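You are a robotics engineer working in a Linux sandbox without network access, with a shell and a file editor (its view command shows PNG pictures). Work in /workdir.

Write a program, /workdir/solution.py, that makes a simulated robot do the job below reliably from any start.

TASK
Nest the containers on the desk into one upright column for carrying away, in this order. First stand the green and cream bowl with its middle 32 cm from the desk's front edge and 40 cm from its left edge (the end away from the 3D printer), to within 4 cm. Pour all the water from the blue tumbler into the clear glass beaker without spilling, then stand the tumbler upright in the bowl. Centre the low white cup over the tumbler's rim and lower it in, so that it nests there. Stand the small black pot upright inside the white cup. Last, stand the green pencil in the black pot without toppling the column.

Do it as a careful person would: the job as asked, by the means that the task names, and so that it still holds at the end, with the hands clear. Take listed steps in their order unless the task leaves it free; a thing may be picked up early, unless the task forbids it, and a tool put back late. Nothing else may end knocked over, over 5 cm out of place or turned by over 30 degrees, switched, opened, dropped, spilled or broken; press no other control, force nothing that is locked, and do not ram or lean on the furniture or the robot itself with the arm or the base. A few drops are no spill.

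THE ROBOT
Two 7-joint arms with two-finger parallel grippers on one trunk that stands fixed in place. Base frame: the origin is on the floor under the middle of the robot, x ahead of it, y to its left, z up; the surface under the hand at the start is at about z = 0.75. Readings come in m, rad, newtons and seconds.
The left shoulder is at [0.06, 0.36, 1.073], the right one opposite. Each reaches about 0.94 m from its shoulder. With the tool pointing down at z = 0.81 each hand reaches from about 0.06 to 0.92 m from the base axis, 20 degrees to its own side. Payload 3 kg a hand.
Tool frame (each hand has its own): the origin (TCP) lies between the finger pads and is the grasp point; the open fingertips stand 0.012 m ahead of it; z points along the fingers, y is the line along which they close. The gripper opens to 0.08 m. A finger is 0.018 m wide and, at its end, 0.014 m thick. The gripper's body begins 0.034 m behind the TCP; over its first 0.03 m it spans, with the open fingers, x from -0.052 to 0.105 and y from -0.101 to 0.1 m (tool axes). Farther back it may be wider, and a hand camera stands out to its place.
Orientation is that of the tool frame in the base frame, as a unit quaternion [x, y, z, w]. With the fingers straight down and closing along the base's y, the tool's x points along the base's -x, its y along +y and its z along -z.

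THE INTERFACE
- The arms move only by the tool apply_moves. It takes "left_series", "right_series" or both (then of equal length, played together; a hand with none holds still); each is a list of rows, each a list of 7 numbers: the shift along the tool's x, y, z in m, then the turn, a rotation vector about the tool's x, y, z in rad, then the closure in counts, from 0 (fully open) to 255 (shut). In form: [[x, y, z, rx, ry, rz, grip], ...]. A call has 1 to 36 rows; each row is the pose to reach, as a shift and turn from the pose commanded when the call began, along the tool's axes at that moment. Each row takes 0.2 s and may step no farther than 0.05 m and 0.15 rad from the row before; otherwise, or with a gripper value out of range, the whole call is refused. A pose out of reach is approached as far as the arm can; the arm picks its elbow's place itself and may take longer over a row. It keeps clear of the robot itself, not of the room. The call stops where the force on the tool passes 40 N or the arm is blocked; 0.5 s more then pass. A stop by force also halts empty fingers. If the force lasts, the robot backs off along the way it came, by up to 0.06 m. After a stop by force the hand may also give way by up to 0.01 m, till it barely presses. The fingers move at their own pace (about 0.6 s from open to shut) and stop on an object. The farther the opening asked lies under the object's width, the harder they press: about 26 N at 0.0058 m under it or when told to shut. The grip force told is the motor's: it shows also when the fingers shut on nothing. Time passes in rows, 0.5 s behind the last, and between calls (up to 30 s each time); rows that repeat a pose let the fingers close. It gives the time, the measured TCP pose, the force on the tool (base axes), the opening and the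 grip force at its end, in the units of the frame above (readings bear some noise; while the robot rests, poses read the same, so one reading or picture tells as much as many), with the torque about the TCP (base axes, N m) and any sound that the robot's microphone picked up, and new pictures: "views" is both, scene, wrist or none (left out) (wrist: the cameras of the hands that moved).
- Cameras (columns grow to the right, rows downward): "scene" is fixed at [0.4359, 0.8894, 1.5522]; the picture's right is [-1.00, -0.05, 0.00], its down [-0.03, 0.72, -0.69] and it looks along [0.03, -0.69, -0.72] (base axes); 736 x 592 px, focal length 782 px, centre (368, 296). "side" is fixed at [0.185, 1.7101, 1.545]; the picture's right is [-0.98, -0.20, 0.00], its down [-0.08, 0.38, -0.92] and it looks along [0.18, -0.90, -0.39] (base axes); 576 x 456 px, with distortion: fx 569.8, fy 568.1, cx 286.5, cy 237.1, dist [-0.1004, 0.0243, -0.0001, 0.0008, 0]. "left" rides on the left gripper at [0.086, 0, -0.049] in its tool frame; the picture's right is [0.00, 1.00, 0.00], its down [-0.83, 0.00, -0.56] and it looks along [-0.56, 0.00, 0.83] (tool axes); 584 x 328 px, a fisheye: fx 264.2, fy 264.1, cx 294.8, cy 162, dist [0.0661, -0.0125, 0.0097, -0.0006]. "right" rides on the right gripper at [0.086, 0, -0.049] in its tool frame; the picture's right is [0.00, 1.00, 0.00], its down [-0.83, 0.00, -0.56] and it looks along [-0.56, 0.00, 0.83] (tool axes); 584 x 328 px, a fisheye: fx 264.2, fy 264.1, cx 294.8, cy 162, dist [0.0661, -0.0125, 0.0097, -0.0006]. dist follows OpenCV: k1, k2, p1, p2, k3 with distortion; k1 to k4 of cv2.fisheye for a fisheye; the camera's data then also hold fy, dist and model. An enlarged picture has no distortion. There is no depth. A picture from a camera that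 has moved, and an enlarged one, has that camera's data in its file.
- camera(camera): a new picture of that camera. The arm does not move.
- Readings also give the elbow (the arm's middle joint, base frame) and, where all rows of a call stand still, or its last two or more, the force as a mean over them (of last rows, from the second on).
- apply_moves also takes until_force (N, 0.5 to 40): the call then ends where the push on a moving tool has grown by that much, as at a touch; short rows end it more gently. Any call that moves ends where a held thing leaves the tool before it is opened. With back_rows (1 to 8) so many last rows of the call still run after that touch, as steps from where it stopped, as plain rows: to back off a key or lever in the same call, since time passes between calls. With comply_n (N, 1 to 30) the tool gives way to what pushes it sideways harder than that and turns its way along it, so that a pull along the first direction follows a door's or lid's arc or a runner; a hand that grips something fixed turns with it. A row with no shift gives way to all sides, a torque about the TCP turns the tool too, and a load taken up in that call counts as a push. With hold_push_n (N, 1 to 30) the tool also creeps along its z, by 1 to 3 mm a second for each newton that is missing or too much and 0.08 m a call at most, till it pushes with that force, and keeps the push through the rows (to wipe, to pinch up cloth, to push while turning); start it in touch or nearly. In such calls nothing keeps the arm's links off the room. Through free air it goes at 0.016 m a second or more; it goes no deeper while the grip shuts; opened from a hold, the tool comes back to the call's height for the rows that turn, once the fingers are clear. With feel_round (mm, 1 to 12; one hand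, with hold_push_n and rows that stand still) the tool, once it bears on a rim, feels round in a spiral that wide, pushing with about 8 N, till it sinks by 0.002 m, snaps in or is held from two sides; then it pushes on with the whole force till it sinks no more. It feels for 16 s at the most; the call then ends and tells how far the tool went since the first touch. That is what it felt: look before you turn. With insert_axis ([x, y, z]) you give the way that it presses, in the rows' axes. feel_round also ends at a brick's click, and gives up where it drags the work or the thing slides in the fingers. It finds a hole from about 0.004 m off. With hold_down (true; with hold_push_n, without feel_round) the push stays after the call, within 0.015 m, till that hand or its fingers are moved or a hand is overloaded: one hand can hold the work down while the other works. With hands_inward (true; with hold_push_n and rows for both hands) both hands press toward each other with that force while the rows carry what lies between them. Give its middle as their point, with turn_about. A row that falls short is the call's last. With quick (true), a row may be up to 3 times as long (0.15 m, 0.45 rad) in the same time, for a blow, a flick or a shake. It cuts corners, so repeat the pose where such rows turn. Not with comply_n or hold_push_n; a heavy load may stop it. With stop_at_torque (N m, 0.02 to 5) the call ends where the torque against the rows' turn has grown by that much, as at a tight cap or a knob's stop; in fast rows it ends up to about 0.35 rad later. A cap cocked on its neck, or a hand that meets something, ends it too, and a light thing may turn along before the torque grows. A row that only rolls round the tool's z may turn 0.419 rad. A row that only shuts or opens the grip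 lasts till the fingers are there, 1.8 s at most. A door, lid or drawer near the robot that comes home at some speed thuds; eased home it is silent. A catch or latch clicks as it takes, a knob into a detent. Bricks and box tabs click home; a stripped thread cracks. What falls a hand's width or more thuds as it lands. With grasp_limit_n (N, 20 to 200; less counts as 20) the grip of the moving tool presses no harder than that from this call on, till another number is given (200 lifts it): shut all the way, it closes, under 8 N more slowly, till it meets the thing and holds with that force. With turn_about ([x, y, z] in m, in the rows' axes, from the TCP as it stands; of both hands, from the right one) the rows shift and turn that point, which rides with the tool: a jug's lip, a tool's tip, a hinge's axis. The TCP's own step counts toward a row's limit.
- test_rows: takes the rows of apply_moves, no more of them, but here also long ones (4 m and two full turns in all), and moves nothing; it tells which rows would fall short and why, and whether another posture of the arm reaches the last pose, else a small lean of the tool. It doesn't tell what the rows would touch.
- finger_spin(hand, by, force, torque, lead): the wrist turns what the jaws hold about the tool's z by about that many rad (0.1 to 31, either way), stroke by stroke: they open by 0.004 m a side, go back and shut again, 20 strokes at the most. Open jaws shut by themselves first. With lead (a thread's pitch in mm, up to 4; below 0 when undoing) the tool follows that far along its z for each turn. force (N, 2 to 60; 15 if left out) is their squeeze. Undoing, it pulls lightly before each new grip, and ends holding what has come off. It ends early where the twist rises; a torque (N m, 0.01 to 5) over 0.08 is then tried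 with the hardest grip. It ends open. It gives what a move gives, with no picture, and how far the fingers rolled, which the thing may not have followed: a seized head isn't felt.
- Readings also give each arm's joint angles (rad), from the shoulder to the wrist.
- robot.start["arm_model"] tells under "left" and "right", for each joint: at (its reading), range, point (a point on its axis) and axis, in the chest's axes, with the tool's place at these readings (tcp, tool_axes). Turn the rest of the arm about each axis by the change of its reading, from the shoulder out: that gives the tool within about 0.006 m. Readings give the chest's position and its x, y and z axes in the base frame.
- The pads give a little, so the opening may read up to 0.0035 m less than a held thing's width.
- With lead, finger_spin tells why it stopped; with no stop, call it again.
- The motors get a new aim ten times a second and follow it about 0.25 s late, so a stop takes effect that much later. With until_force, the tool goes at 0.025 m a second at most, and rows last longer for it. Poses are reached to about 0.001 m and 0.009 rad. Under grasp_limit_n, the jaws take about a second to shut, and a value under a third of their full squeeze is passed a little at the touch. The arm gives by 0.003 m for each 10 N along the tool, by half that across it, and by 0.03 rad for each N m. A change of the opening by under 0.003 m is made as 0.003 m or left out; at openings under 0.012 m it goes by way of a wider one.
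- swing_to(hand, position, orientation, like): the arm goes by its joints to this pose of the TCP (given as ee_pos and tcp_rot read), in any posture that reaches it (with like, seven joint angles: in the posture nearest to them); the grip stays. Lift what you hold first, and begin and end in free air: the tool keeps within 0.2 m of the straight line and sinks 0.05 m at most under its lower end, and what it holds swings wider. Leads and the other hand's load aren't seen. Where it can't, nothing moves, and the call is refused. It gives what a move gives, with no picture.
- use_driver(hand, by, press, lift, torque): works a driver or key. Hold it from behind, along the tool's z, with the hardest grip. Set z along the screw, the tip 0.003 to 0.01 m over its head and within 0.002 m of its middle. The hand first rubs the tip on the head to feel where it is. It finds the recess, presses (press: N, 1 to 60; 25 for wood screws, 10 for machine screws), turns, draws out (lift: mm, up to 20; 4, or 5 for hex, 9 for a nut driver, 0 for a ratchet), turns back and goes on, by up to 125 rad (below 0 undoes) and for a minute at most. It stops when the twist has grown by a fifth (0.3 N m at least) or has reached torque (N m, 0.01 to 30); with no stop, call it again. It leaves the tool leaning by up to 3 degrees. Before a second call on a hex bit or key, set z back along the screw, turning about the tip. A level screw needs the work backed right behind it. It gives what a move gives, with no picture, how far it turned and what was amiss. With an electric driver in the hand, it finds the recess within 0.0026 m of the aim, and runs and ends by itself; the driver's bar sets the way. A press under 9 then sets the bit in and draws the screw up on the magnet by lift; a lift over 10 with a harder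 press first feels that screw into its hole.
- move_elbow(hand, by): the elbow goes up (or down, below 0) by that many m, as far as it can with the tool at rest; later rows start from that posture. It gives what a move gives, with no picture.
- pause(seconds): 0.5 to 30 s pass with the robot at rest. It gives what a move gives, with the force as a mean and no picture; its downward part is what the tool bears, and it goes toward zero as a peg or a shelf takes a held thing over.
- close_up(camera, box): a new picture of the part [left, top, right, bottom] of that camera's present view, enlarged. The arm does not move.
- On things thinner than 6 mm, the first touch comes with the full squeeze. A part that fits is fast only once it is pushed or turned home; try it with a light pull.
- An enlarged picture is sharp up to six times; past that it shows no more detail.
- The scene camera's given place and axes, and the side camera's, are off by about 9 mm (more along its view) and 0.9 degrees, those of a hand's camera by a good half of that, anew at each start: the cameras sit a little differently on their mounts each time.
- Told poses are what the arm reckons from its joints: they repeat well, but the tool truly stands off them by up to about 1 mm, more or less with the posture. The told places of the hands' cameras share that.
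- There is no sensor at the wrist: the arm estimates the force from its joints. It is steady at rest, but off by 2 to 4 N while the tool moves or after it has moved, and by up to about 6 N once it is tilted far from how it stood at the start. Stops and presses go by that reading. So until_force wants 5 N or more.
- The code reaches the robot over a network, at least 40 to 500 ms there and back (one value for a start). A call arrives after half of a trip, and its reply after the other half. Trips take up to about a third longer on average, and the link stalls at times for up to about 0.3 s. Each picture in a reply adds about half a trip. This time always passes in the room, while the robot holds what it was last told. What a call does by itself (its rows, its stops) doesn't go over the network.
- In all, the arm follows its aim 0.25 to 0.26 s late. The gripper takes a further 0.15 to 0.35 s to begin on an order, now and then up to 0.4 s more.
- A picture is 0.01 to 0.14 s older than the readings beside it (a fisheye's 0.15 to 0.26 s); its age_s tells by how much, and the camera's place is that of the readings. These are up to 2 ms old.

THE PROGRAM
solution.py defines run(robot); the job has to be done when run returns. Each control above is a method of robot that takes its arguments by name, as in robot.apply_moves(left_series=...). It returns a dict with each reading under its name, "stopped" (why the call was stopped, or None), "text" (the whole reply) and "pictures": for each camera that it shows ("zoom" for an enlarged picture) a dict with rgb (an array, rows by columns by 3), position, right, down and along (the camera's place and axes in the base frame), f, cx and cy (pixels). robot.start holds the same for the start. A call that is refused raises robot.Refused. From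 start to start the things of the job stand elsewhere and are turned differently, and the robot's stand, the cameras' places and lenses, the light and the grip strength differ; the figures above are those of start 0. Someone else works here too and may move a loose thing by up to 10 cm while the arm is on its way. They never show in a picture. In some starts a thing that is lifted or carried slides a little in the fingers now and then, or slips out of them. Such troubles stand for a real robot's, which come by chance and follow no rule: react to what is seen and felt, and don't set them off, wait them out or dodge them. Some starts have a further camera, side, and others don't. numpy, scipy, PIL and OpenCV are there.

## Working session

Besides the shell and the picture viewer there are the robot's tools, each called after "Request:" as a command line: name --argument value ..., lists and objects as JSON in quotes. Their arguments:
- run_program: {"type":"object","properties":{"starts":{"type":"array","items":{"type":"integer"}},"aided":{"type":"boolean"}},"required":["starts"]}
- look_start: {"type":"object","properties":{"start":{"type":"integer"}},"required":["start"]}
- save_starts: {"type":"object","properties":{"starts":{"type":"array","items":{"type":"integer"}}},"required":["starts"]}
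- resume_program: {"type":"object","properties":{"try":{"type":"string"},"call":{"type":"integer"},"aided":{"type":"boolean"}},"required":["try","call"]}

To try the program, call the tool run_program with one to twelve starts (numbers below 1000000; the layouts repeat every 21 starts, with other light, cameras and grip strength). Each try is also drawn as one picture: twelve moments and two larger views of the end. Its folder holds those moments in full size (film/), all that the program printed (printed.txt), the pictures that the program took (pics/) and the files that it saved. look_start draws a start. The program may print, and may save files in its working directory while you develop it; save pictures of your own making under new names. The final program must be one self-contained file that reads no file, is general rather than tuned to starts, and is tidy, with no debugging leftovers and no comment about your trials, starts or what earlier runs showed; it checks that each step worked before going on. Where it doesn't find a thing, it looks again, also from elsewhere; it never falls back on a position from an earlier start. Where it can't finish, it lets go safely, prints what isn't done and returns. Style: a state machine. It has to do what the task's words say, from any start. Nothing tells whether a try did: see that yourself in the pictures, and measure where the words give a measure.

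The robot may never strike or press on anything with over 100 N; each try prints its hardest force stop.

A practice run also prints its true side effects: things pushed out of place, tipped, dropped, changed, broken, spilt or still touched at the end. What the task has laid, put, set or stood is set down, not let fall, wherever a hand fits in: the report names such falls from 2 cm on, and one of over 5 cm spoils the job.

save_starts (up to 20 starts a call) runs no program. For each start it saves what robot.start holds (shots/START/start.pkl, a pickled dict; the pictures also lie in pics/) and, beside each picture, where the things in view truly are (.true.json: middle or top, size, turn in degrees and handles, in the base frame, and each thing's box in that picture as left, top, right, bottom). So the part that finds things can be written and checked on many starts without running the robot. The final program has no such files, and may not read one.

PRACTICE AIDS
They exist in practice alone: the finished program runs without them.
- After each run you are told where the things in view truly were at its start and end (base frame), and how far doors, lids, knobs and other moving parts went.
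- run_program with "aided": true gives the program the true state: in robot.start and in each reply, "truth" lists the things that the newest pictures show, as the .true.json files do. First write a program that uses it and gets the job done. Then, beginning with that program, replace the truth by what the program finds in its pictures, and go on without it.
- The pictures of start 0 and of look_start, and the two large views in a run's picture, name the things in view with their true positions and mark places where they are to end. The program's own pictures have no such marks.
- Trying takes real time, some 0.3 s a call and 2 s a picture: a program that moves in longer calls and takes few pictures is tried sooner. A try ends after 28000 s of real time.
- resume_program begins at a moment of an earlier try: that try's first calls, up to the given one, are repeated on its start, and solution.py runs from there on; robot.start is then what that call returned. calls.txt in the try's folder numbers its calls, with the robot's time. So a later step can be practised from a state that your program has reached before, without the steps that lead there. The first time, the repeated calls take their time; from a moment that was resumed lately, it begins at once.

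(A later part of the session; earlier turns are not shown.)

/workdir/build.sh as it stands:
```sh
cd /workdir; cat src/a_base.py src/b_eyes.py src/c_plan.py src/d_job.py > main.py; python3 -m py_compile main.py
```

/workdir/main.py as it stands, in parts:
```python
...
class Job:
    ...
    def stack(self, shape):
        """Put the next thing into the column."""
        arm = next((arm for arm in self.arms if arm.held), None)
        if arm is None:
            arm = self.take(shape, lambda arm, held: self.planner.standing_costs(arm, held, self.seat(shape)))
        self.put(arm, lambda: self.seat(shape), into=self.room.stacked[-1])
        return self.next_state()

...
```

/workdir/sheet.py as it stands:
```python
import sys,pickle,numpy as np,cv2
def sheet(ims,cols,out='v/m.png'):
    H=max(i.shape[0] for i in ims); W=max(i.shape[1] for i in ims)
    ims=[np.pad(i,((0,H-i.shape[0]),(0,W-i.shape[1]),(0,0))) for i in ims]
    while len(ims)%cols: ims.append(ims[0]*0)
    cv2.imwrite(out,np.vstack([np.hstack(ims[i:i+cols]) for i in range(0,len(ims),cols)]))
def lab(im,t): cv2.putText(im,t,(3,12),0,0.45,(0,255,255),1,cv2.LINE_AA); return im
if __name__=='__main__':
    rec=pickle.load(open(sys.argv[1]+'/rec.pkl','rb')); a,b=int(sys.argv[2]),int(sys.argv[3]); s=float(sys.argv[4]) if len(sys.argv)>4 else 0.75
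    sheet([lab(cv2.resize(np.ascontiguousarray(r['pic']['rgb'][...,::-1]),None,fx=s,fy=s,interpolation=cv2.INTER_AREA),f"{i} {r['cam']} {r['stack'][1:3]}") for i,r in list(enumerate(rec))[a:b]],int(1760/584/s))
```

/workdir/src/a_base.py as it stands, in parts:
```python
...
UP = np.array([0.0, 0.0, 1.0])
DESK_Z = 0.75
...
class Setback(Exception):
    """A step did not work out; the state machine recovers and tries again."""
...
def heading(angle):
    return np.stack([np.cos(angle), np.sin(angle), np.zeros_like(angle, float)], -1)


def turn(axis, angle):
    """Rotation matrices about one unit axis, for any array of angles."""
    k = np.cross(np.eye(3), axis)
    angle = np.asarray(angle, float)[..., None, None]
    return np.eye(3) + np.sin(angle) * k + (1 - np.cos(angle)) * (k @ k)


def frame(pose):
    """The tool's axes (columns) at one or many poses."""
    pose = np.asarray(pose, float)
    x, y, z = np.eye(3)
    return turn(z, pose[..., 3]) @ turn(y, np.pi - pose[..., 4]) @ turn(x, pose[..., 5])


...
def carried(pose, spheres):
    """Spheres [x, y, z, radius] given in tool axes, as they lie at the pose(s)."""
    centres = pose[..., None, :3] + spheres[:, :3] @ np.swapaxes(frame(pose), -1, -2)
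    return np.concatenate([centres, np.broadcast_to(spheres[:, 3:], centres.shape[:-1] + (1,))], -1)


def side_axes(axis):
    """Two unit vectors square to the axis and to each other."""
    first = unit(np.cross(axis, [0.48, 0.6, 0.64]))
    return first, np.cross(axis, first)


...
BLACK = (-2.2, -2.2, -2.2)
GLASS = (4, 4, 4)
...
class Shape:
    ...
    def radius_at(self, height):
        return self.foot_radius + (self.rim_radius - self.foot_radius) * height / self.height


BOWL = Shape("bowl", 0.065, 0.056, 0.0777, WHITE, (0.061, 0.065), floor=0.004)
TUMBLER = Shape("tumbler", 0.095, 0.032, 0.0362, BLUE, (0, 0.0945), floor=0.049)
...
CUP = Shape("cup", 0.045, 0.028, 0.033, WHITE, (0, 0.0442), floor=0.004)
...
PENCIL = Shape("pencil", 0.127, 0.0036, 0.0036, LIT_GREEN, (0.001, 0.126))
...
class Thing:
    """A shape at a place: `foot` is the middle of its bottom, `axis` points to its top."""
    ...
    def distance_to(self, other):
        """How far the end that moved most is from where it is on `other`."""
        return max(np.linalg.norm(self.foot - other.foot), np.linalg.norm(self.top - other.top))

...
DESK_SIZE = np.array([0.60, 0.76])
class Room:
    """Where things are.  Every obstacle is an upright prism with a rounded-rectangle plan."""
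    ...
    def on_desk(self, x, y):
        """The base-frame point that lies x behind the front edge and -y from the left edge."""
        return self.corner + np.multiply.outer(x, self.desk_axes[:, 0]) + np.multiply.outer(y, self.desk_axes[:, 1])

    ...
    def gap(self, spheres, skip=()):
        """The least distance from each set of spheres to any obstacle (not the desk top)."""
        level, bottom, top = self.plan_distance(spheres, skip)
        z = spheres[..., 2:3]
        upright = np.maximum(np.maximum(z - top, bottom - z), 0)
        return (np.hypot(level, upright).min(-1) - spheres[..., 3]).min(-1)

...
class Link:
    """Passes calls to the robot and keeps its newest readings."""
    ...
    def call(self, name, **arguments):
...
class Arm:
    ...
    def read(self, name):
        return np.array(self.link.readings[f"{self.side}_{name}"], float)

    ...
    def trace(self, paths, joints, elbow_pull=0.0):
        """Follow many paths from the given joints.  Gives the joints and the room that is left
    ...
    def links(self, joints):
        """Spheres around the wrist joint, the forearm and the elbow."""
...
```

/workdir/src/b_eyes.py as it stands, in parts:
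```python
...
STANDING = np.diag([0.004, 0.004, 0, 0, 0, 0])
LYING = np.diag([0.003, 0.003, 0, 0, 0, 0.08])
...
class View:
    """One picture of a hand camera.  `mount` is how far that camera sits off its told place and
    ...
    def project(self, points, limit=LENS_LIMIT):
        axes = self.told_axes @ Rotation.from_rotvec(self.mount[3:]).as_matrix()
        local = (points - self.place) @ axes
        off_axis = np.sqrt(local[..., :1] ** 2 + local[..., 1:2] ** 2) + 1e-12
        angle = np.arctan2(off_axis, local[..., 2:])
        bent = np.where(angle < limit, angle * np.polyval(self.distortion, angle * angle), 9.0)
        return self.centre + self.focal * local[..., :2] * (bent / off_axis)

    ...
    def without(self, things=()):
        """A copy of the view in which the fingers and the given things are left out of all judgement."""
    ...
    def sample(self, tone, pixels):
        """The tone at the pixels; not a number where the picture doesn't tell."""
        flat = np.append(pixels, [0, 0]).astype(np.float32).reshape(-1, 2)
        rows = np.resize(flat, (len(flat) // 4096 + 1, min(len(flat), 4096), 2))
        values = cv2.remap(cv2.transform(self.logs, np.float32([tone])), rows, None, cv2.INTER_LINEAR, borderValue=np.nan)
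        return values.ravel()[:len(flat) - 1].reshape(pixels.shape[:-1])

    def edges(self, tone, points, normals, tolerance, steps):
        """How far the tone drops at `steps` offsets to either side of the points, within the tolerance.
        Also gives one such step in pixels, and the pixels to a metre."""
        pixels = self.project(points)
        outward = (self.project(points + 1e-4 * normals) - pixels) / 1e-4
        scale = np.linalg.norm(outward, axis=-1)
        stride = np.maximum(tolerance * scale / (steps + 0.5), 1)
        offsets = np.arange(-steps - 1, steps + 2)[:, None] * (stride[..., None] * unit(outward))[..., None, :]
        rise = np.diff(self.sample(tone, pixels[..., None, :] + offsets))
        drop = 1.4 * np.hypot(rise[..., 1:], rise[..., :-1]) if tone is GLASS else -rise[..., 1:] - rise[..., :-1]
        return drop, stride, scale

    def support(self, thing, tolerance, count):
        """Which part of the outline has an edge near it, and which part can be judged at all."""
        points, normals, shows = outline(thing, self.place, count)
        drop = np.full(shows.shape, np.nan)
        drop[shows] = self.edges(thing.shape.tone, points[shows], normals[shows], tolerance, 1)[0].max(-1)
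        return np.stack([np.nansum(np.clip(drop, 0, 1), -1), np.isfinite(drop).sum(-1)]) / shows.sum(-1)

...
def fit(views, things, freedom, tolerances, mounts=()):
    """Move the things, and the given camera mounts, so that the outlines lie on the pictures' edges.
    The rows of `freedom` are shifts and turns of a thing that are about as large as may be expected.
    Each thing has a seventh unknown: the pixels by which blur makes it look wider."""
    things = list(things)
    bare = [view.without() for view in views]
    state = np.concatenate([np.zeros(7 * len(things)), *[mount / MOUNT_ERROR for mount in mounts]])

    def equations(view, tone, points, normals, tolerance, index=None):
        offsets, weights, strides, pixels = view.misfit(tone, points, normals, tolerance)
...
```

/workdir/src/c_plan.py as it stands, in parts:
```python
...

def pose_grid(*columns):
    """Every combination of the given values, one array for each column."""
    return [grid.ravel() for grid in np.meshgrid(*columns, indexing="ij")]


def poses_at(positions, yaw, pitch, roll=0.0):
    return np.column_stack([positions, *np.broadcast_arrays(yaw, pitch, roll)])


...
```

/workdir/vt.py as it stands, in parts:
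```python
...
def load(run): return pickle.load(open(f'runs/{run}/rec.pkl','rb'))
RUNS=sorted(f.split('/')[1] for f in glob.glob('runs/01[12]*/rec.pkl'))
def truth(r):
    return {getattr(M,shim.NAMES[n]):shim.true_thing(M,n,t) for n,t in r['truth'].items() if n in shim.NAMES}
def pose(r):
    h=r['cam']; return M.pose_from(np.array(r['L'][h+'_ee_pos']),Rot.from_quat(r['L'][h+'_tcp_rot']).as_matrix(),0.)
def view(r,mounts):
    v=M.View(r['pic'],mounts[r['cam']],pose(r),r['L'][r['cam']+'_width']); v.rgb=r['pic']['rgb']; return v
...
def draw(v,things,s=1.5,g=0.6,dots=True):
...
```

View /workdir/v/m.png

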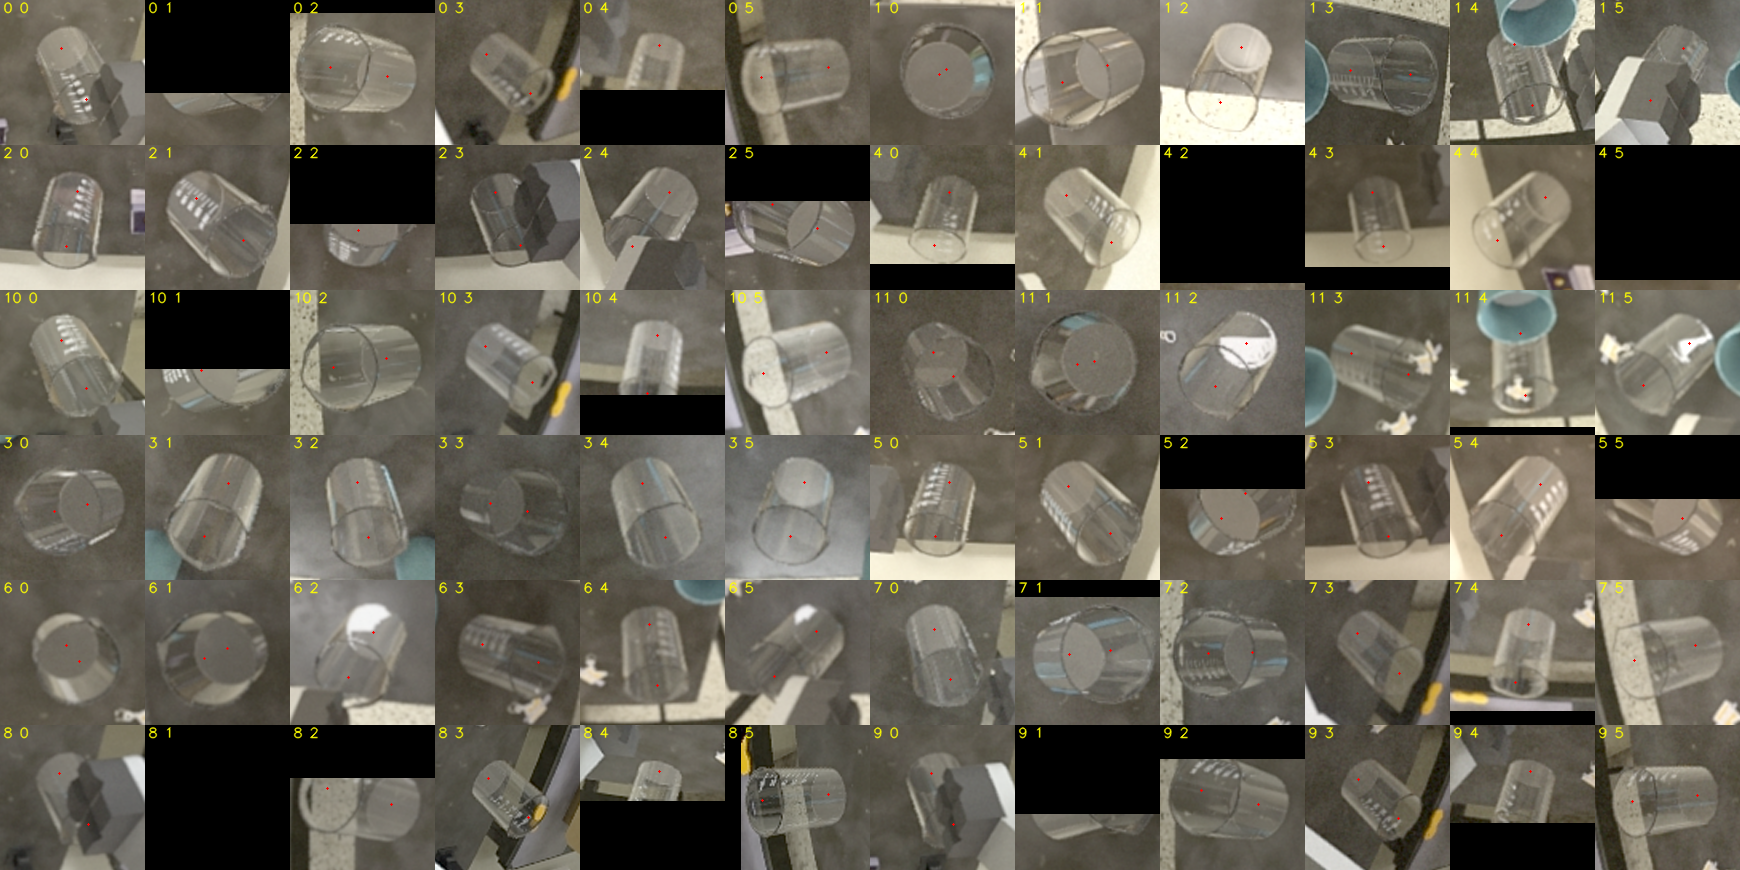

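```bash
cd /workdir && cat > t7.py <<'E'
from vt import *
rec=load('012_start8'); r=rec[0]; p0=pose(r); R0=M.frame(p0)
def synth(p):
    R=M.frame(p)@R0.T; pic=dict(r['pic']); pic['position']=p[:3]+R@(np.array(pic['position'])-p0[:3])
    for k in('right','down','along'): pic[k]=R@np.array(pic[k])
    return M.View(pic,np.zeros(6),p,.08).without()
X,Y=np.meshgrid(np.arange(.35,.93,.05),np.arange(.47,-.33,-.07),indexing='ij')
T=M.Thing(M.TUMBLER,np.stack([X,Y,0*X+.75],-1),np.broadcast_to(M.UP,X.shape+(3,)))
st=pickle.load(open('shots/0/start.pkl','rb'))
class R: start=st
link=M.Link(R)
def cover(P):
    c=0
    for side in('left','right'):
        arm=M.Arm(link,side); ps=[np.array([x,y if side=='left' else .17-y,z,np.radians(a)*arm.outward,np.radians(b),0]) for x,y,z,a,b in P]
        path=np.concatenate([np.linspace(a,b,15) for a,b in zip([arm.pose]+ps,ps)]); q,sl=arm.trace(path[None],arm.read('joint angles'))
        gaps=[]
        for cx,cy in((.3,.5),(.3,.4),(.4,.5)):
            room=M.Room(); room.corner=np.array([cx,cy,.75]); gaps.append(min(room.gap(M.carried(path,M.HAND)).min(),room.gap(arm.links(q)).min()))
        print(side,'slack',sl.min().round(2),'gaps',np.round(gaps,3))
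        for p in ps: c=c+(synth(p).support(T,.002,24)[1]>.9)
    print(c)
cover([(0.50, 0.22, 1.10, 0, -15), (0.56, 0.22, 1.07, -90, -10), (0.62, 0.16, 1.08, -175, -15)])
cover([(0.58, 0.22, 1.08, 0, 2), (0.60, 0.22, 1.08, -90, -24), (0.50, 0.18, 1.08, -175, -22)])
cover([(0.56, 0.24, 1.10, 0, 0), (0.58, 0.22, 1.10, -90, -22), (0.52, 0.20, 1.10, -175, -20)])
E
python3 t7.py
```

```text
left slack 0.5 gaps [0.112 0.112 0.209]
right slack 1.15 gaps [0.054 0.112 0.098]
[[1 0 2 2 3 3 3 3 2 2 1 1]
 [2 2 2 3 4 5 5 4 3 2 2 2]
 [3 3 2 4 5 6 6 5 4 2 3 3]
 [3 4 3 5 5 6 6 5 5 3 4 4]
 [4 4 4 6 6 6 6 6 6 4 4 4]
 [4 4 4 6 6 6 6 6 6 4 4 4]
 [3 3 4 6 5 5 5 5 6 4 3 3]
 [3 3 4 4 4 4 4 4 4 4 3 2]
 [2 2 3 3 3 3 3 3 3 3 2 2]
 [1 2 3 2 2 2 2 2 2 3 2 1]
 [1 0 1 1 1 2 2 1 1 1 0 1]
 [0 0 1 1 1 2 2 1 1 1 0 0]]
left slack 0.49 gaps [0.112 0.112 0.212]
right slack 0.81 gaps [0.054 0.112 0.098]
[[2 2 1 2 2 1 1 2 2 1 2 2]
 [2 3 2 2 2 1 1 2 2 2 3 2]
 [2 2 3 3 3 2 2 3 3 3 2 2]
 [2 2 3 4 3 4 4 3 3 3 2 2]
 [3 3 5 5 5 6 6 5 5 5 3 2]
 [3 3 5 5 5 6 6 5 5 5 4 2]
 [2 4 5 5 5 6 6 5 5 5 4 2]
 [2 3 4 4 4 4 4 4 4 4 3 2]
 [2 2 3 3 3 2 2 3 3 3 2 2]
 [2 3 3 3 3 2 2 3 3 3 3 2]
 [1 2 3 2 2 1 1 2 2 3 2 1]
 [1 2 3 2 2 2 2 2 2 3 2 1]]
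left slack 0.5 gaps [0.133 0.133 0.233]
right slack 0.86 gaps [0.049 0.133 0.092]
[[1 2 1 2 2 1 1 2 2 1 2 1]
 [2 2 2 2 2 1 1 2 2 2 2 2]
 [2 2 3 3 3 3 3 3 3 3 2 2]
 [3 3 4 4 5 5 5 5 4 4 3 3]
 [3 3 5 5 6 6 6 6 5 5 4 3]
 [3 4 5 5 6 6 6 6 5 5 4 2]
 [3 4 5 5 6 6 6 6 5 5 4 3]
 [2 3 4 4 5 4 4 5 4 4 3 2]
 [2 4 4 3 3 2 2 3 3 4 3 2]
 [1 3 3 3 2 2 2 2 3 3 3 1]
 [1 2 3 2 2 2 2 2 2 3 2 1]
 [1 2 3 2 2 2 2 2 2 3 2 1]]
```

```bash
cd /workdir && cat > src/b2_eyes.py <<'E'


def merit(views, thing, tolerance=0.0015, count=60):
    """How well the pictures bear a thing out, from 0 to 1, and how many whole outlines that rests on."""
    found, judged = sum(view.support(thing, tolerance, count) for view in views)
    return found / (judged + 0.1), judged


def best_of(views, candidates, tolerance, freedom):
    """The candidate that fits the pictures best, after the likeliest few have been fitted."""
    scores, judged = merit(views, candidates, tolerance, 20)
    scores *= judged / (judged + 0.2)
    finds = []
    for _ in range(4):
        index = np.argmax(scores)
        guess = Thing(candidates.shape, candidates.foot[index], candidates.axis[index])
        finds += fit(views, [guess], freedom, [1.5 * tolerance, tolerance, 0.002, 0.001])
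        scores[candidates.distance_to(guess) < 3 * tolerance] = -1
    return max(finds, key=lambda thing: merit(views, thing)[0])


def standing_at(shape, feet):
    return Thing(shape, feet, np.broadcast_to(UP, feet.shape))


def tone_map(views, tone, points):
    """The tone at points in the room, as the views agree on it; the median where none tells."""
    tones = np.ma.masked_invalid([view.sample(tone, view.project(points)) for view in views])
    agreed = np.ma.median(tones, axis=0)
    return agreed.filled(np.ma.median(agreed))


class Eyes:
    """Keeps the room up to date from the pictures of the hand cameras."""

    def __init__(self, link, room):
        self.link, self.room = link, room
        self.mounts = {"left": np.zeros(6), "right": np.zeros(6)}
        self.overview = []

    def look(self, arm):
        picture = self.link.call("camera", camera=arm.side)["pictures"][arm.side]
        return View(picture, self.mounts[arm.side], arm.pose, arm.width)

    def calibrate(self, views):
        """Correct the cameras' mounts on the finger pads and on the three things that show best."""
        x, y = pose_grid(np.arange(0.25, 1.0, 0.01), np.arange(-0.45, 0.56, 0.01))
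        feet = np.column_stack([x, y, np.full(len(x), DESK_Z)])
        marks = []
        for shape in (BOWL, TUMBLER, CUP):
            bare = [view.without(marks) for view in views]
            scores, judged = merit(bare, standing_at(shape, feet), 0.012, 20)
            marks.append(Thing(shape, feet[np.argmax(scores * judged / (judged + 0.5))], UP))
        marks = fit(views, marks, 4 * STANDING, [0.02, 0.014, 0.01, 0.007, 0.005, 0.003, 0.002, 0.001], [*self.mounts.values()])
        return marks

    def find_desk(self, views):
        """Find the front and left edges, where the dark top ends."""
        bare = [view.without() for view in views]

        def sharpness(angles, offsets, across, span):
            axes = turn(UP, angles)
            normals = np.broadcast_to(np.sign(across - 0.5) * axes[:, None, :, across], (len(angles), len(span), 3))
            points = (offsets[:, None] * axes[:, :, across] + DESK_Z * UP)[:, None] + span[:, None] * axes[:, None, :, 1 - across]
            drops = np.ma.masked_invalid([view.edges(BLACK, points, normals, 0, 0)[0][..., 0] for view in bare])
            return np.tanh(drops / 2).sum((0, 2)).filled(0) / (drops.count((0, 2)) + len(span))

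        angles, offsets = pose_grid(np.radians(np.arange(-8, 8.1, 0.5)), np.arange(0.15, 0.55, 0.002))
        front = sharpness(angles, offsets, 0, np.linspace(-0.25, 0.35, 30))
        angle, x = angles[np.argmax(front)], offsets[np.argmax(front)]
        offsets = np.arange(0.25, 0.65, 0.002)
        left = sharpness(np.full(len(offsets), angle), offsets, 1, x + np.linspace(0.03, 0.5, 30))
        self.room.desk_axes = turn(UP, angle)
        self.room.corner = self.room.desk_axes @ [x, offsets[np.argmax(left)], DESK_Z]
        return front.max(), left.max()

    def search(self, views, shape, lying, near=None):
        """The likeliest place of a thing on the free desk, anywhere or near a point."""
        spacing = 0.004 if lying else 0.006
        grid = self.room.on_desk(*np.meshgrid(np.arange(0.01, DESK_SIZE[0], spacing), -np.arange(0.01, DESK_SIZE[1], spacing)))
        free = self.room.gap(np.pad(grid, ((0, 0), (0, 0), (0, 1)))[..., None, :], [shape]) > shape.foot_radius - 0.012
        if near is not None:
            free &= np.linalg.norm(grid - near, axis=-1) < SEARCH_RADIUS
        if not lying:
            return best_of(views, standing_at(shape, grid[free]), 0.005, STANDING)
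        middles = grid + shape.radius_at(shape.height / 2) * UP
        relief = ndimage.white_tophat(tone_map(views, shape.tone, middles), int(3 * shape.rim_radius / spacing) + 3)
        index, yaw = pose_grid(np.argsort(relief[free])[-300:], np.radians(np.arange(0, 180, 6) * (1 if shape is PENCIL else 2)))
        axes = heading(yaw)
        return best_of(views, Thing(shape, middles[free][index] - shape.height / 2 * axes, axes), 0.004, LYING)


SEARCH_RADIUS = 0.14
E
python3 - <<'E'
s=open('src/a_base.py').read()
s=s.replace("return max(np.linalg.norm(self.foot - other.foot), np.linalg.norm(self.top - other.top))","return np.maximum(np.linalg.norm(self.foot - other.foot, axis=-1), np.linalg.norm(self.top - other.top, axis=-1))")
s=s.replace('''def side_axes(axis):''','''def pose_grid(*columns):
    """Every combination of the given values, one array for each column."""
    return [grid.ravel() for grid in np.meshgrid(*columns, indexing="ij")]


def side_axes(axis):''')
open('src/a_base.py','w').write(s)
s=open('src/c_plan.py').read()
a=s.index('def pose_grid'); b=s.index('def poses_at'); open('src/c_plan.py','w').write(s[:a]+s[b:])
s=open('src/b_eyes.py').read()
s=s.replace("drop = 1.4 * np.hypot(rise[..., 1:], rise[..., :-1]) if tone is GLASS else -rise[..., 1:] - rise[..., :-1]","drop = -rise[..., 1:] - rise[..., :-1]")
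open('src/b_eyes.py','w').write(s)
E
sed -i 's#src/b_eyes.py#src/b_eyes.py src/b2_eyes.py#' build.sh; sh build.sh
cat > t8.py <<'E'
from vt import *
import time,sys
for run in RUNS:
    rec=load(run); n=sum(1 for r in rec[:8] if r['stack'][:1]!=['x'] and ('survey' in r['stack'])); T=truth(rec[n-1]); room=M.Room(); E=M.Eyes(None,room)
    vs=[view(r,E.mounts) for r in rec[:n]]; t=time.time()
    marks=E.calibrate(vs); t1=time.time(); d=E.find_desk(vs); t2=time.time()
    c=np.array(rec[n-1]['truth']['black desk top_top']['top'])+[-.3,.38,0]
    out=f"{run[4:]} desk {np.round((room.corner-c)[:2]*1000,0)} {np.degrees(np.arcsin(room.desk_axes[1,0])):.1f} {np.round(d,2)} "
    for m in marks: room.things[m.shape]=m
    for sh in (M.BOWL,M.TUMBLER,M.CUP,M.BOTTLE,M.PENCIL,M.POT,M.BEAKER):
        bare=[v.without([x for s,x in room.things.items() if s is not sh]) for v in vs]
        f=room.things.get(sh) or E.search(bare,sh,sh is M.PENCIL); room.things[sh]=f
        tr=T.get(sh) or M.Thing(sh,room.on_desk(.228,-.69),M.UP)
        m=M.merit(bare,f); out+=f"{sh.name[:3]} {np.linalg.norm(f.middle-tr.middle)*1000:.1f}({m[0]:.2f},{m[1]:.1f}) "
    print(out,f"t {t1-t:.1f} {t2-t1:.1f} {time.time()-t2:.1f}",flush=True)
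E
python3 t8.py
```

```text
start0 desk [-172.   94.] 0.0 [0.71 0.68] bow 1.1(0.97,4.2) tum 2.2(0.96,4.7) cup 0.9(0.98,5.7) spr 671.1(0.56,2.7) pen 0.9(0.97,6.0) pot 1.6(0.88,6.0) bea 175.8(0.54,4.1)  t 3.2 0.5 8.3
start1 desk [-176.   96.] 0.0 [0.71 0.76] bow 1.7(0.96,4.4) tum 0.7(0.98,5.9) cup 1.1(0.98,6.0) spr 608.2(0.46,6.0) pen 2.2(0.97,5.3) pot 0.7(0.84,6.0) bea 1.5(0.81,4.8)  t 3.1 0.4 7.1
start2 desk [-119.   98.] -0.5 [0.71 0.72] bow 1.0(0.98,4.5) tum 1.5(0.97,6.0) cup 0.8(0.98,6.0) spr 459.3(0.51,4.5) pen 1.2(0.97,5.4) pot 2.2(0.87,5.5) bea 497.9(0.52,4.1)  t 3.8 0.6 7.1
start4 desk [-176.   96.] 0.0 [0.7  0.72] bow 0.8(0.97,4.3) tum 2.3(0.97,5.1) cup 0.6(0.85,5.9) spr 599.3(0.47,3.2) pen 0.7(0.96,5.3) pot 0.9(0.89,5.0) bea 573.5(0.55,2.6)  t 3.1 0.4 7.4
start10 desk [-126.   94.] 0.0 [0.71 0.72] bow 1.0(0.97,4.1) tum 1.0(0.95,5.6) cup 0.5(0.98,6.0) spr 610.1(0.47,5.2) pen 2.1(0.97,5.2) pot 0.6(0.92,5.4) bea 468.2(0.47,4.3)  t 3.5 0.5 6.3
start11 desk [-174.   94.] 0.0 [0.71 0.68] bow 0.5(0.98,4.1) tum 0.9(0.97,6.0) cup 1.1(0.95,6.0) spr 667.6(0.52,2.7) pen 1.4(0.96,6.0) pot 1.7(0.89,6.0) bea 3.1(0.86,5.4)  t 3.5 0.5 7.9
start3 desk [-131.   91.] 0.5 [0.72 0.73] bow 1.6(0.97,4.6) tum 2.6(0.90,5.1) cup 1.0(0.98,6.0) spr 285.3(0.75,0.5) pen 0.9(0.96,6.0) pot 2.2(0.95,4.8) bea 1.1(0.84,5.8)  t 3.9 0.5 7.2
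start5 desk [-126.   96.] 0.0 [0.72 0.73] bow 0.6(0.98,5.6) tum 0.7(0.98,6.0) cup 0.6(0.98,6.0) spr 413.6(0.55,6.0) pen 1.3(0.97,5.6) pot 1.1(0.90,6.0) bea 417.0(0.44,4.8)  t 3.1 0.4 6.9
start6 desk [-226.   96.] 0.0 [0.7  0.72] bow 1.7(0.97,3.0) tum 1.0(0.96,5.8) cup 1.0(0.98,5.0) spr 654.2(0.60,3.6) pen 2.2(0.95,5.6) pot 1.1(0.87,6.0) bea 0.7(0.81,5.4)  t 3.6 0.5 7.1
start7 desk [-174.   94.] 0.0 [0.7  0.75] bow 0.6(0.98,4.0) tum 1.4(0.97,5.5) cup 0.7(0.98,5.7) spr 608.0(0.46,6.0) pen 1.3(0.96,5.3) pot 728.2(0.51,1.0) bea 582.3(0.50,3.4)  t 4.1 0.6 8.1
start8 desk [-226.   94.] 0.0 [0.71 0.68] bow 1.2(0.97,3.3) tum 0.6(0.97,5.7) cup 0.6(0.98,6.0) spr 620.1(0.60,3.5) pen 1.3(0.96,6.0) pot 0.4(0.87,5.7) bea 1.2(0.85,3.1)  t 3.1 0.4 6.4
start9 desk [-224.   94.] 0.0 [0.7  0.69] bow 1.0(0.98,4.0) tum 0.6(0.98,5.8) cup 1.0(0.98,6.0) spr 622.0(0.57,3.5) pen 1.1(0.97,6.0) pot 1.9(0.89,5.3) bea 554.7(0.59,4.7)  t 3.5 0.5 8.4
```

```bash
cd /workdir && python3 - <<'E'
from vt import *
ref=pickle.load(open('ref.pkl','rb')); run='012_start8'; rec=load(run); ims=[]
c=np.array(rec[5]['truth']['black desk top_top']['top'])+[-.3,.38,0]; print(c)
for r in rec[:6]:
    v=view(r,ref[run]); im=draw(v,[],1.0)
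    for off,col in(((0,0,0),(0,0,255)),((-.226,.094,0),(0,255,0))):
        for t in np.linspace(0,.7,30):
            for P in(c+off+[t,0,0],c+off+[0,-t,0]):
                u=v.project(P)
                if abs(u).max()<900: cv2.circle(im,tuple(u.round().astype(int)),1,col,-1)
    ims.append(im)
sheet(ims,3)
v=view(rec[0],ref[run]); P=c+np.outer(np.linspace(0.05,.5,6),[0,-1,0])
print(v.edges(M.BLACK,P,np.tile([-1.,0,0],(6,1)),0,4)[0].round(1))
E
```

```text
[0.4  0.5  0.75]
[[ 0.1  0.7  1.6  2.7  3.4  2.8  1.5  0.4  0. ]
 [ 0.9  1.1  1.5  2.4  3.   2.5  1.4  0.4 -0.1]
 [ 0.7  1.   1.4  2.7  4.   3.8  2.3  0.9  0.2]
 [ 0.6  1.1  2.   3.1  3.7  2.9  1.5  0.5  0.2]
 [ 0.6  1.3  1.7  1.7  1.   0.  -0.6 -0.5 -0.2]
 [-0.2  0.6  2.   3.3  3.7  2.7  1.2  0.2 -0.2]]
```

View /workdir/v/m.png

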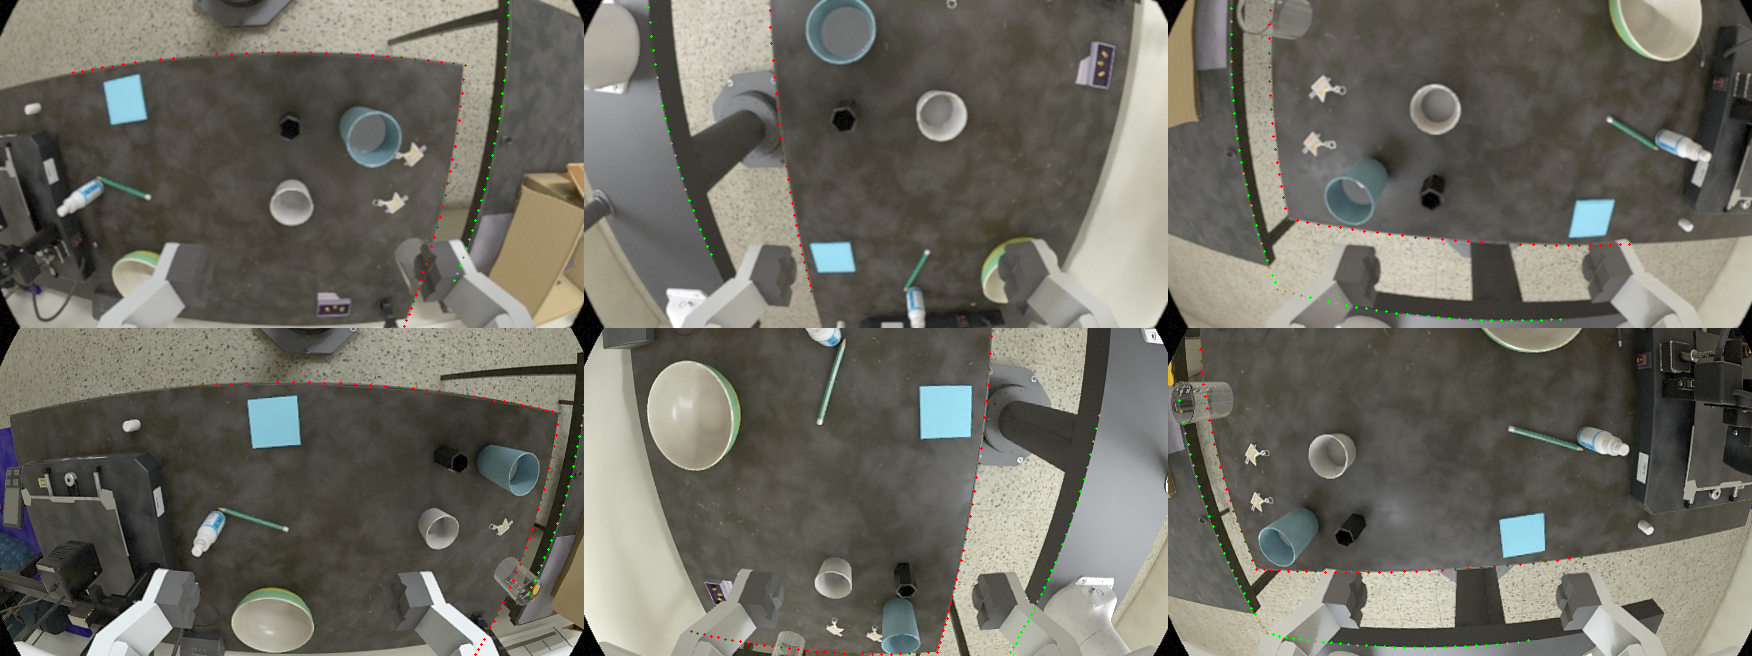

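```bash
cd /workdir && python3 - <<'E'
s=open('src/b2_eyes.py').read()
a=s.index('    def find_desk'); b=s.index('    def search')
s=s[:a]+'''    def find_desk(self, views):
        """Find the front and left edges: going outward, the first straight lines where the dark top ends."""
        bare = [view.without() for view in views]

        def first_edge(angles, outward, offsets, span):
            normals = heading(angles + outward)[:, None, None]
            points = DESK_Z * UP + offsets[:, None, None] * normals + span[:, None] * np.cross(UP, normals)
            drops = np.ma.masked_invalid([view.edges(BLACK, points, normals, 0, 0)[0][..., 0] for view in bare])
            clarity = np.tanh(drops / 2).sum((0, 3)).filled(0) / (drops.count((0, 3)) + len(span))
            clarity[:, 10:] -= np.maximum.accumulate(np.maximum(clarity.max(0), 0))[:-10]
            row, column = np.unravel_index(np.argmax(clarity), clarity.shape)
            if clarity[row, column] < 0.2:
                raise Setback("the desk's edges are not found")
            print(round(clarity[row, column],2),end=' ')
            return angles[row], offsets[column]

        angle, front = first_edge(np.radians(np.arange(-8, 8.1, 0.5)), np.pi, np.arange(-0.55, -0.15, 0.002), np.linspace(-0.35, 0.25, 30))
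        _, left = first_edge(np.array([angle]), np.pi / 2, np.arange(0.25, 0.65, 0.002), front - np.linspace(0.03, 0.5, 30))
        self.room.desk_axes = turn(UP, angle)
        self.room.corner = self.room.desk_axes @ [-front, left, DESK_Z]

'''+s[b:]
open('src/b2_eyes.py','w').write(s)
E
sh build.sh; sed -i 's/ {np.round(d,2)} / /' t8.py; python3 t8.py
```

```text
0.37 0.42 start0 desk [ 4. -4.] 0.0 bow 1.1(0.97,4.2) tum 2.2(0.96,4.7) cup 0.9(0.98,5.7) spr 1.1(0.91,5.3) pen 0.6(0.98,4.9) pot 1.6(0.88,6.0) bea 2.0(0.91,4.3)  t 3.9 0.6 8.0
0.42 0.59 start1 desk [ 2. -2.] 0.0 bow 1.7(0.96,4.4) tum 0.7(0.98,5.9) cup 1.1(0.98,6.0) spr 0.5(0.91,4.4) pen 1.2(0.98,4.1) pot 0.8(0.84,6.0) bea 1.6(0.80,4.8)  t 3.8 0.6 8.3
0.33 0.56 start2 desk [ 4. -4.] 0.0 bow 1.0(0.98,4.5) tum 1.5(0.97,6.0) cup 0.8(0.98,6.0) spr 1.3(0.92,4.7) pen 0.5(0.98,4.3) pot 2.1(0.87,5.5) bea 2.4(0.79,4.1)  t 3.8 0.5 6.6
0.31 0.54 start4 desk [ 2. -2.] 0.0 bow 0.8(0.97,4.3) tum 2.3(0.97,5.1) cup 0.6(0.85,5.9) spr 2.3(0.91,4.5) pen 0.7(0.98,4.2) pot 0.9(0.89,5.0) bea 3.5(0.71,3.6)  t 3.5 0.4 7.6
0.28 0.47 start10 desk [ 4. -4.] 0.0 bow 1.0(0.97,4.1) tum 1.0(0.95,5.6) cup 0.5(0.98,6.0) spr 1.5(0.92,4.7) pen 1.1(0.98,4.2) pot 0.5(0.93,5.4) bea 1.6(0.89,5.2)  t 3.8 0.5 7.7
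0.39 0.47 start11 desk [ 4. -4.] 0.0 bow 0.5(0.98,4.1) tum 0.9(0.97,6.0) cup 1.1(0.95,6.0) spr 0.5(0.93,5.2) pen 0.8(0.98,4.8) pot 1.8(0.89,6.0) bea 3.1(0.86,5.4)  t 4.3 0.5 7.5
0.31 0.49 start3 desk [-130.   -7.] 0.5 bow 1.6(0.97,4.6) tum 2.6(0.90,5.1) cup 1.0(0.98,6.0) spr 1.7(0.92,5.5) pen 0.5(0.98,4.9) pot 2.2(0.95,4.8) bea 1.1(0.84,5.8)  t 4.1 0.5 7.6
0.34 0.52 start5 desk [ 4. -4.] 0.0 bow 0.6(0.98,5.6) tum 0.7(0.98,6.0) cup 0.6(0.98,6.0) spr 1.6(0.92,4.7) pen 0.6(0.98,4.5) pot 0.7(0.88,6.0) bea 2.5(0.75,4.5)  t 3.7 0.6 7.5
0.4 0.48 start6 desk [ 2. -2.] 0.0 bow 1.7(0.97,3.0) tum 1.0(0.96,5.8) cup 1.0(0.98,5.0) spr 0.7(0.92,4.8) pen 1.4(0.98,4.5) pot 1.1(0.86,6.0) bea 0.7(0.81,5.4)  t 3.8 0.6 7.8
0.37 0.53 start7 desk [ 4. -4.] 0.0 bow 0.6(0.98,4.0) tum 1.4(0.97,5.5) cup 0.7(0.98,5.7) spr 4.7(0.92,4.5) pen 0.5(0.98,4.3) pot 2.4(0.91,4.4) bea 1.4(0.85,5.9)  t 3.9 0.6 8.1
0.52 0.44 start8 desk [ 2. -4.] 0.0 bow 1.2(0.97,3.3) tum 0.6(0.97,5.7) cup 0.6(0.98,6.0) spr 0.6(0.92,5.5) pen 0.7(0.98,4.9) pot 0.4(0.87,5.7) bea 1.2(0.85,3.1)  t 4.0 0.5 8.3
0.46 0.43 start9 desk [ 2. -4.] 0.0 bow 1.0(0.98,4.0) tum 0.6(0.98,5.8) cup 1.0(0.98,6.0) spr 3.5(0.92,5.5) pen 0.8(0.98,5.0) pot 1.9(0.89,5.3) bea 1.8(0.89,3.9)  t 3.7 0.5 7.0
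```

```bash
cd /workdir && cat > t9.py <<'E'
from vt import *
import matplotlib; matplotlib.use('Agg'); import matplotlib.pyplot as plt
E
python3 -c "import matplotlib" 2>&1; cat > t9.py <<'E'
from vt import *
ref=pickle.load(open('ref.pkl','rb')); im=np.full((12*80,1600,3),255,np.uint8)
for k,run in enumerate(RUNS):
    rec=load(run); bare=[view(r,ref[run]).without() for r in rec[:6]]; c=np.array(rec[5]['truth']['black desk top_top']['top'])+[-.3,.38,0]
    for j,(outward,offsets,span,tr) in enumerate(((np.pi,np.arange(-0.55,-0.15,0.002),np.linspace(-0.35,0.25,30),-c[0]),(np.pi/2,np.arange(0.25,0.65,0.002),-c[0]-np.linspace(.03,.5,30),c[1]))):
        normals=M.heading(np.array([outward]))[:,None,None]
        points=.75*M.UP+offsets[:,None,None]*normals+span[:,None]*np.cross(M.UP,normals)
        for tol,col in((0,(0,0,255)),(.002,(255,0,0))):
            drops=np.ma.masked_invalid([v.edges(M.BLACK,points,normals,tol,0)[0][...,0] for v in bare])
            cl=(np.tanh(drops/2).sum((0,3)).filled(0)/(drops.count((0,3))+30))[0]
            cv2.polylines(im,[np.stack([j*800+np.arange(len(cl))*4,k*80+65-cl*70],1).astype(np.int32)],False,col)
        x=int(j*800+(tr-offsets[0])/.002*4); cv2.line(im,(x,k*80),(x,k*80+70),(0,160,0))
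    cv2.line(im,(0,k*80+65),(1600,k*80+65),(200,200,200)); cv2.line(im,(0,k*80+30),(1600,k*80+30),(230,230,230))
cv2.imwrite('v/m.png',im)
E
python3 t9.py
```

```text
Traceback (most recent call last):
  File "<string>", line 1, in <module>
    import matplotlib
ModuleNotFoundError: No module named 'matplotlib'
```

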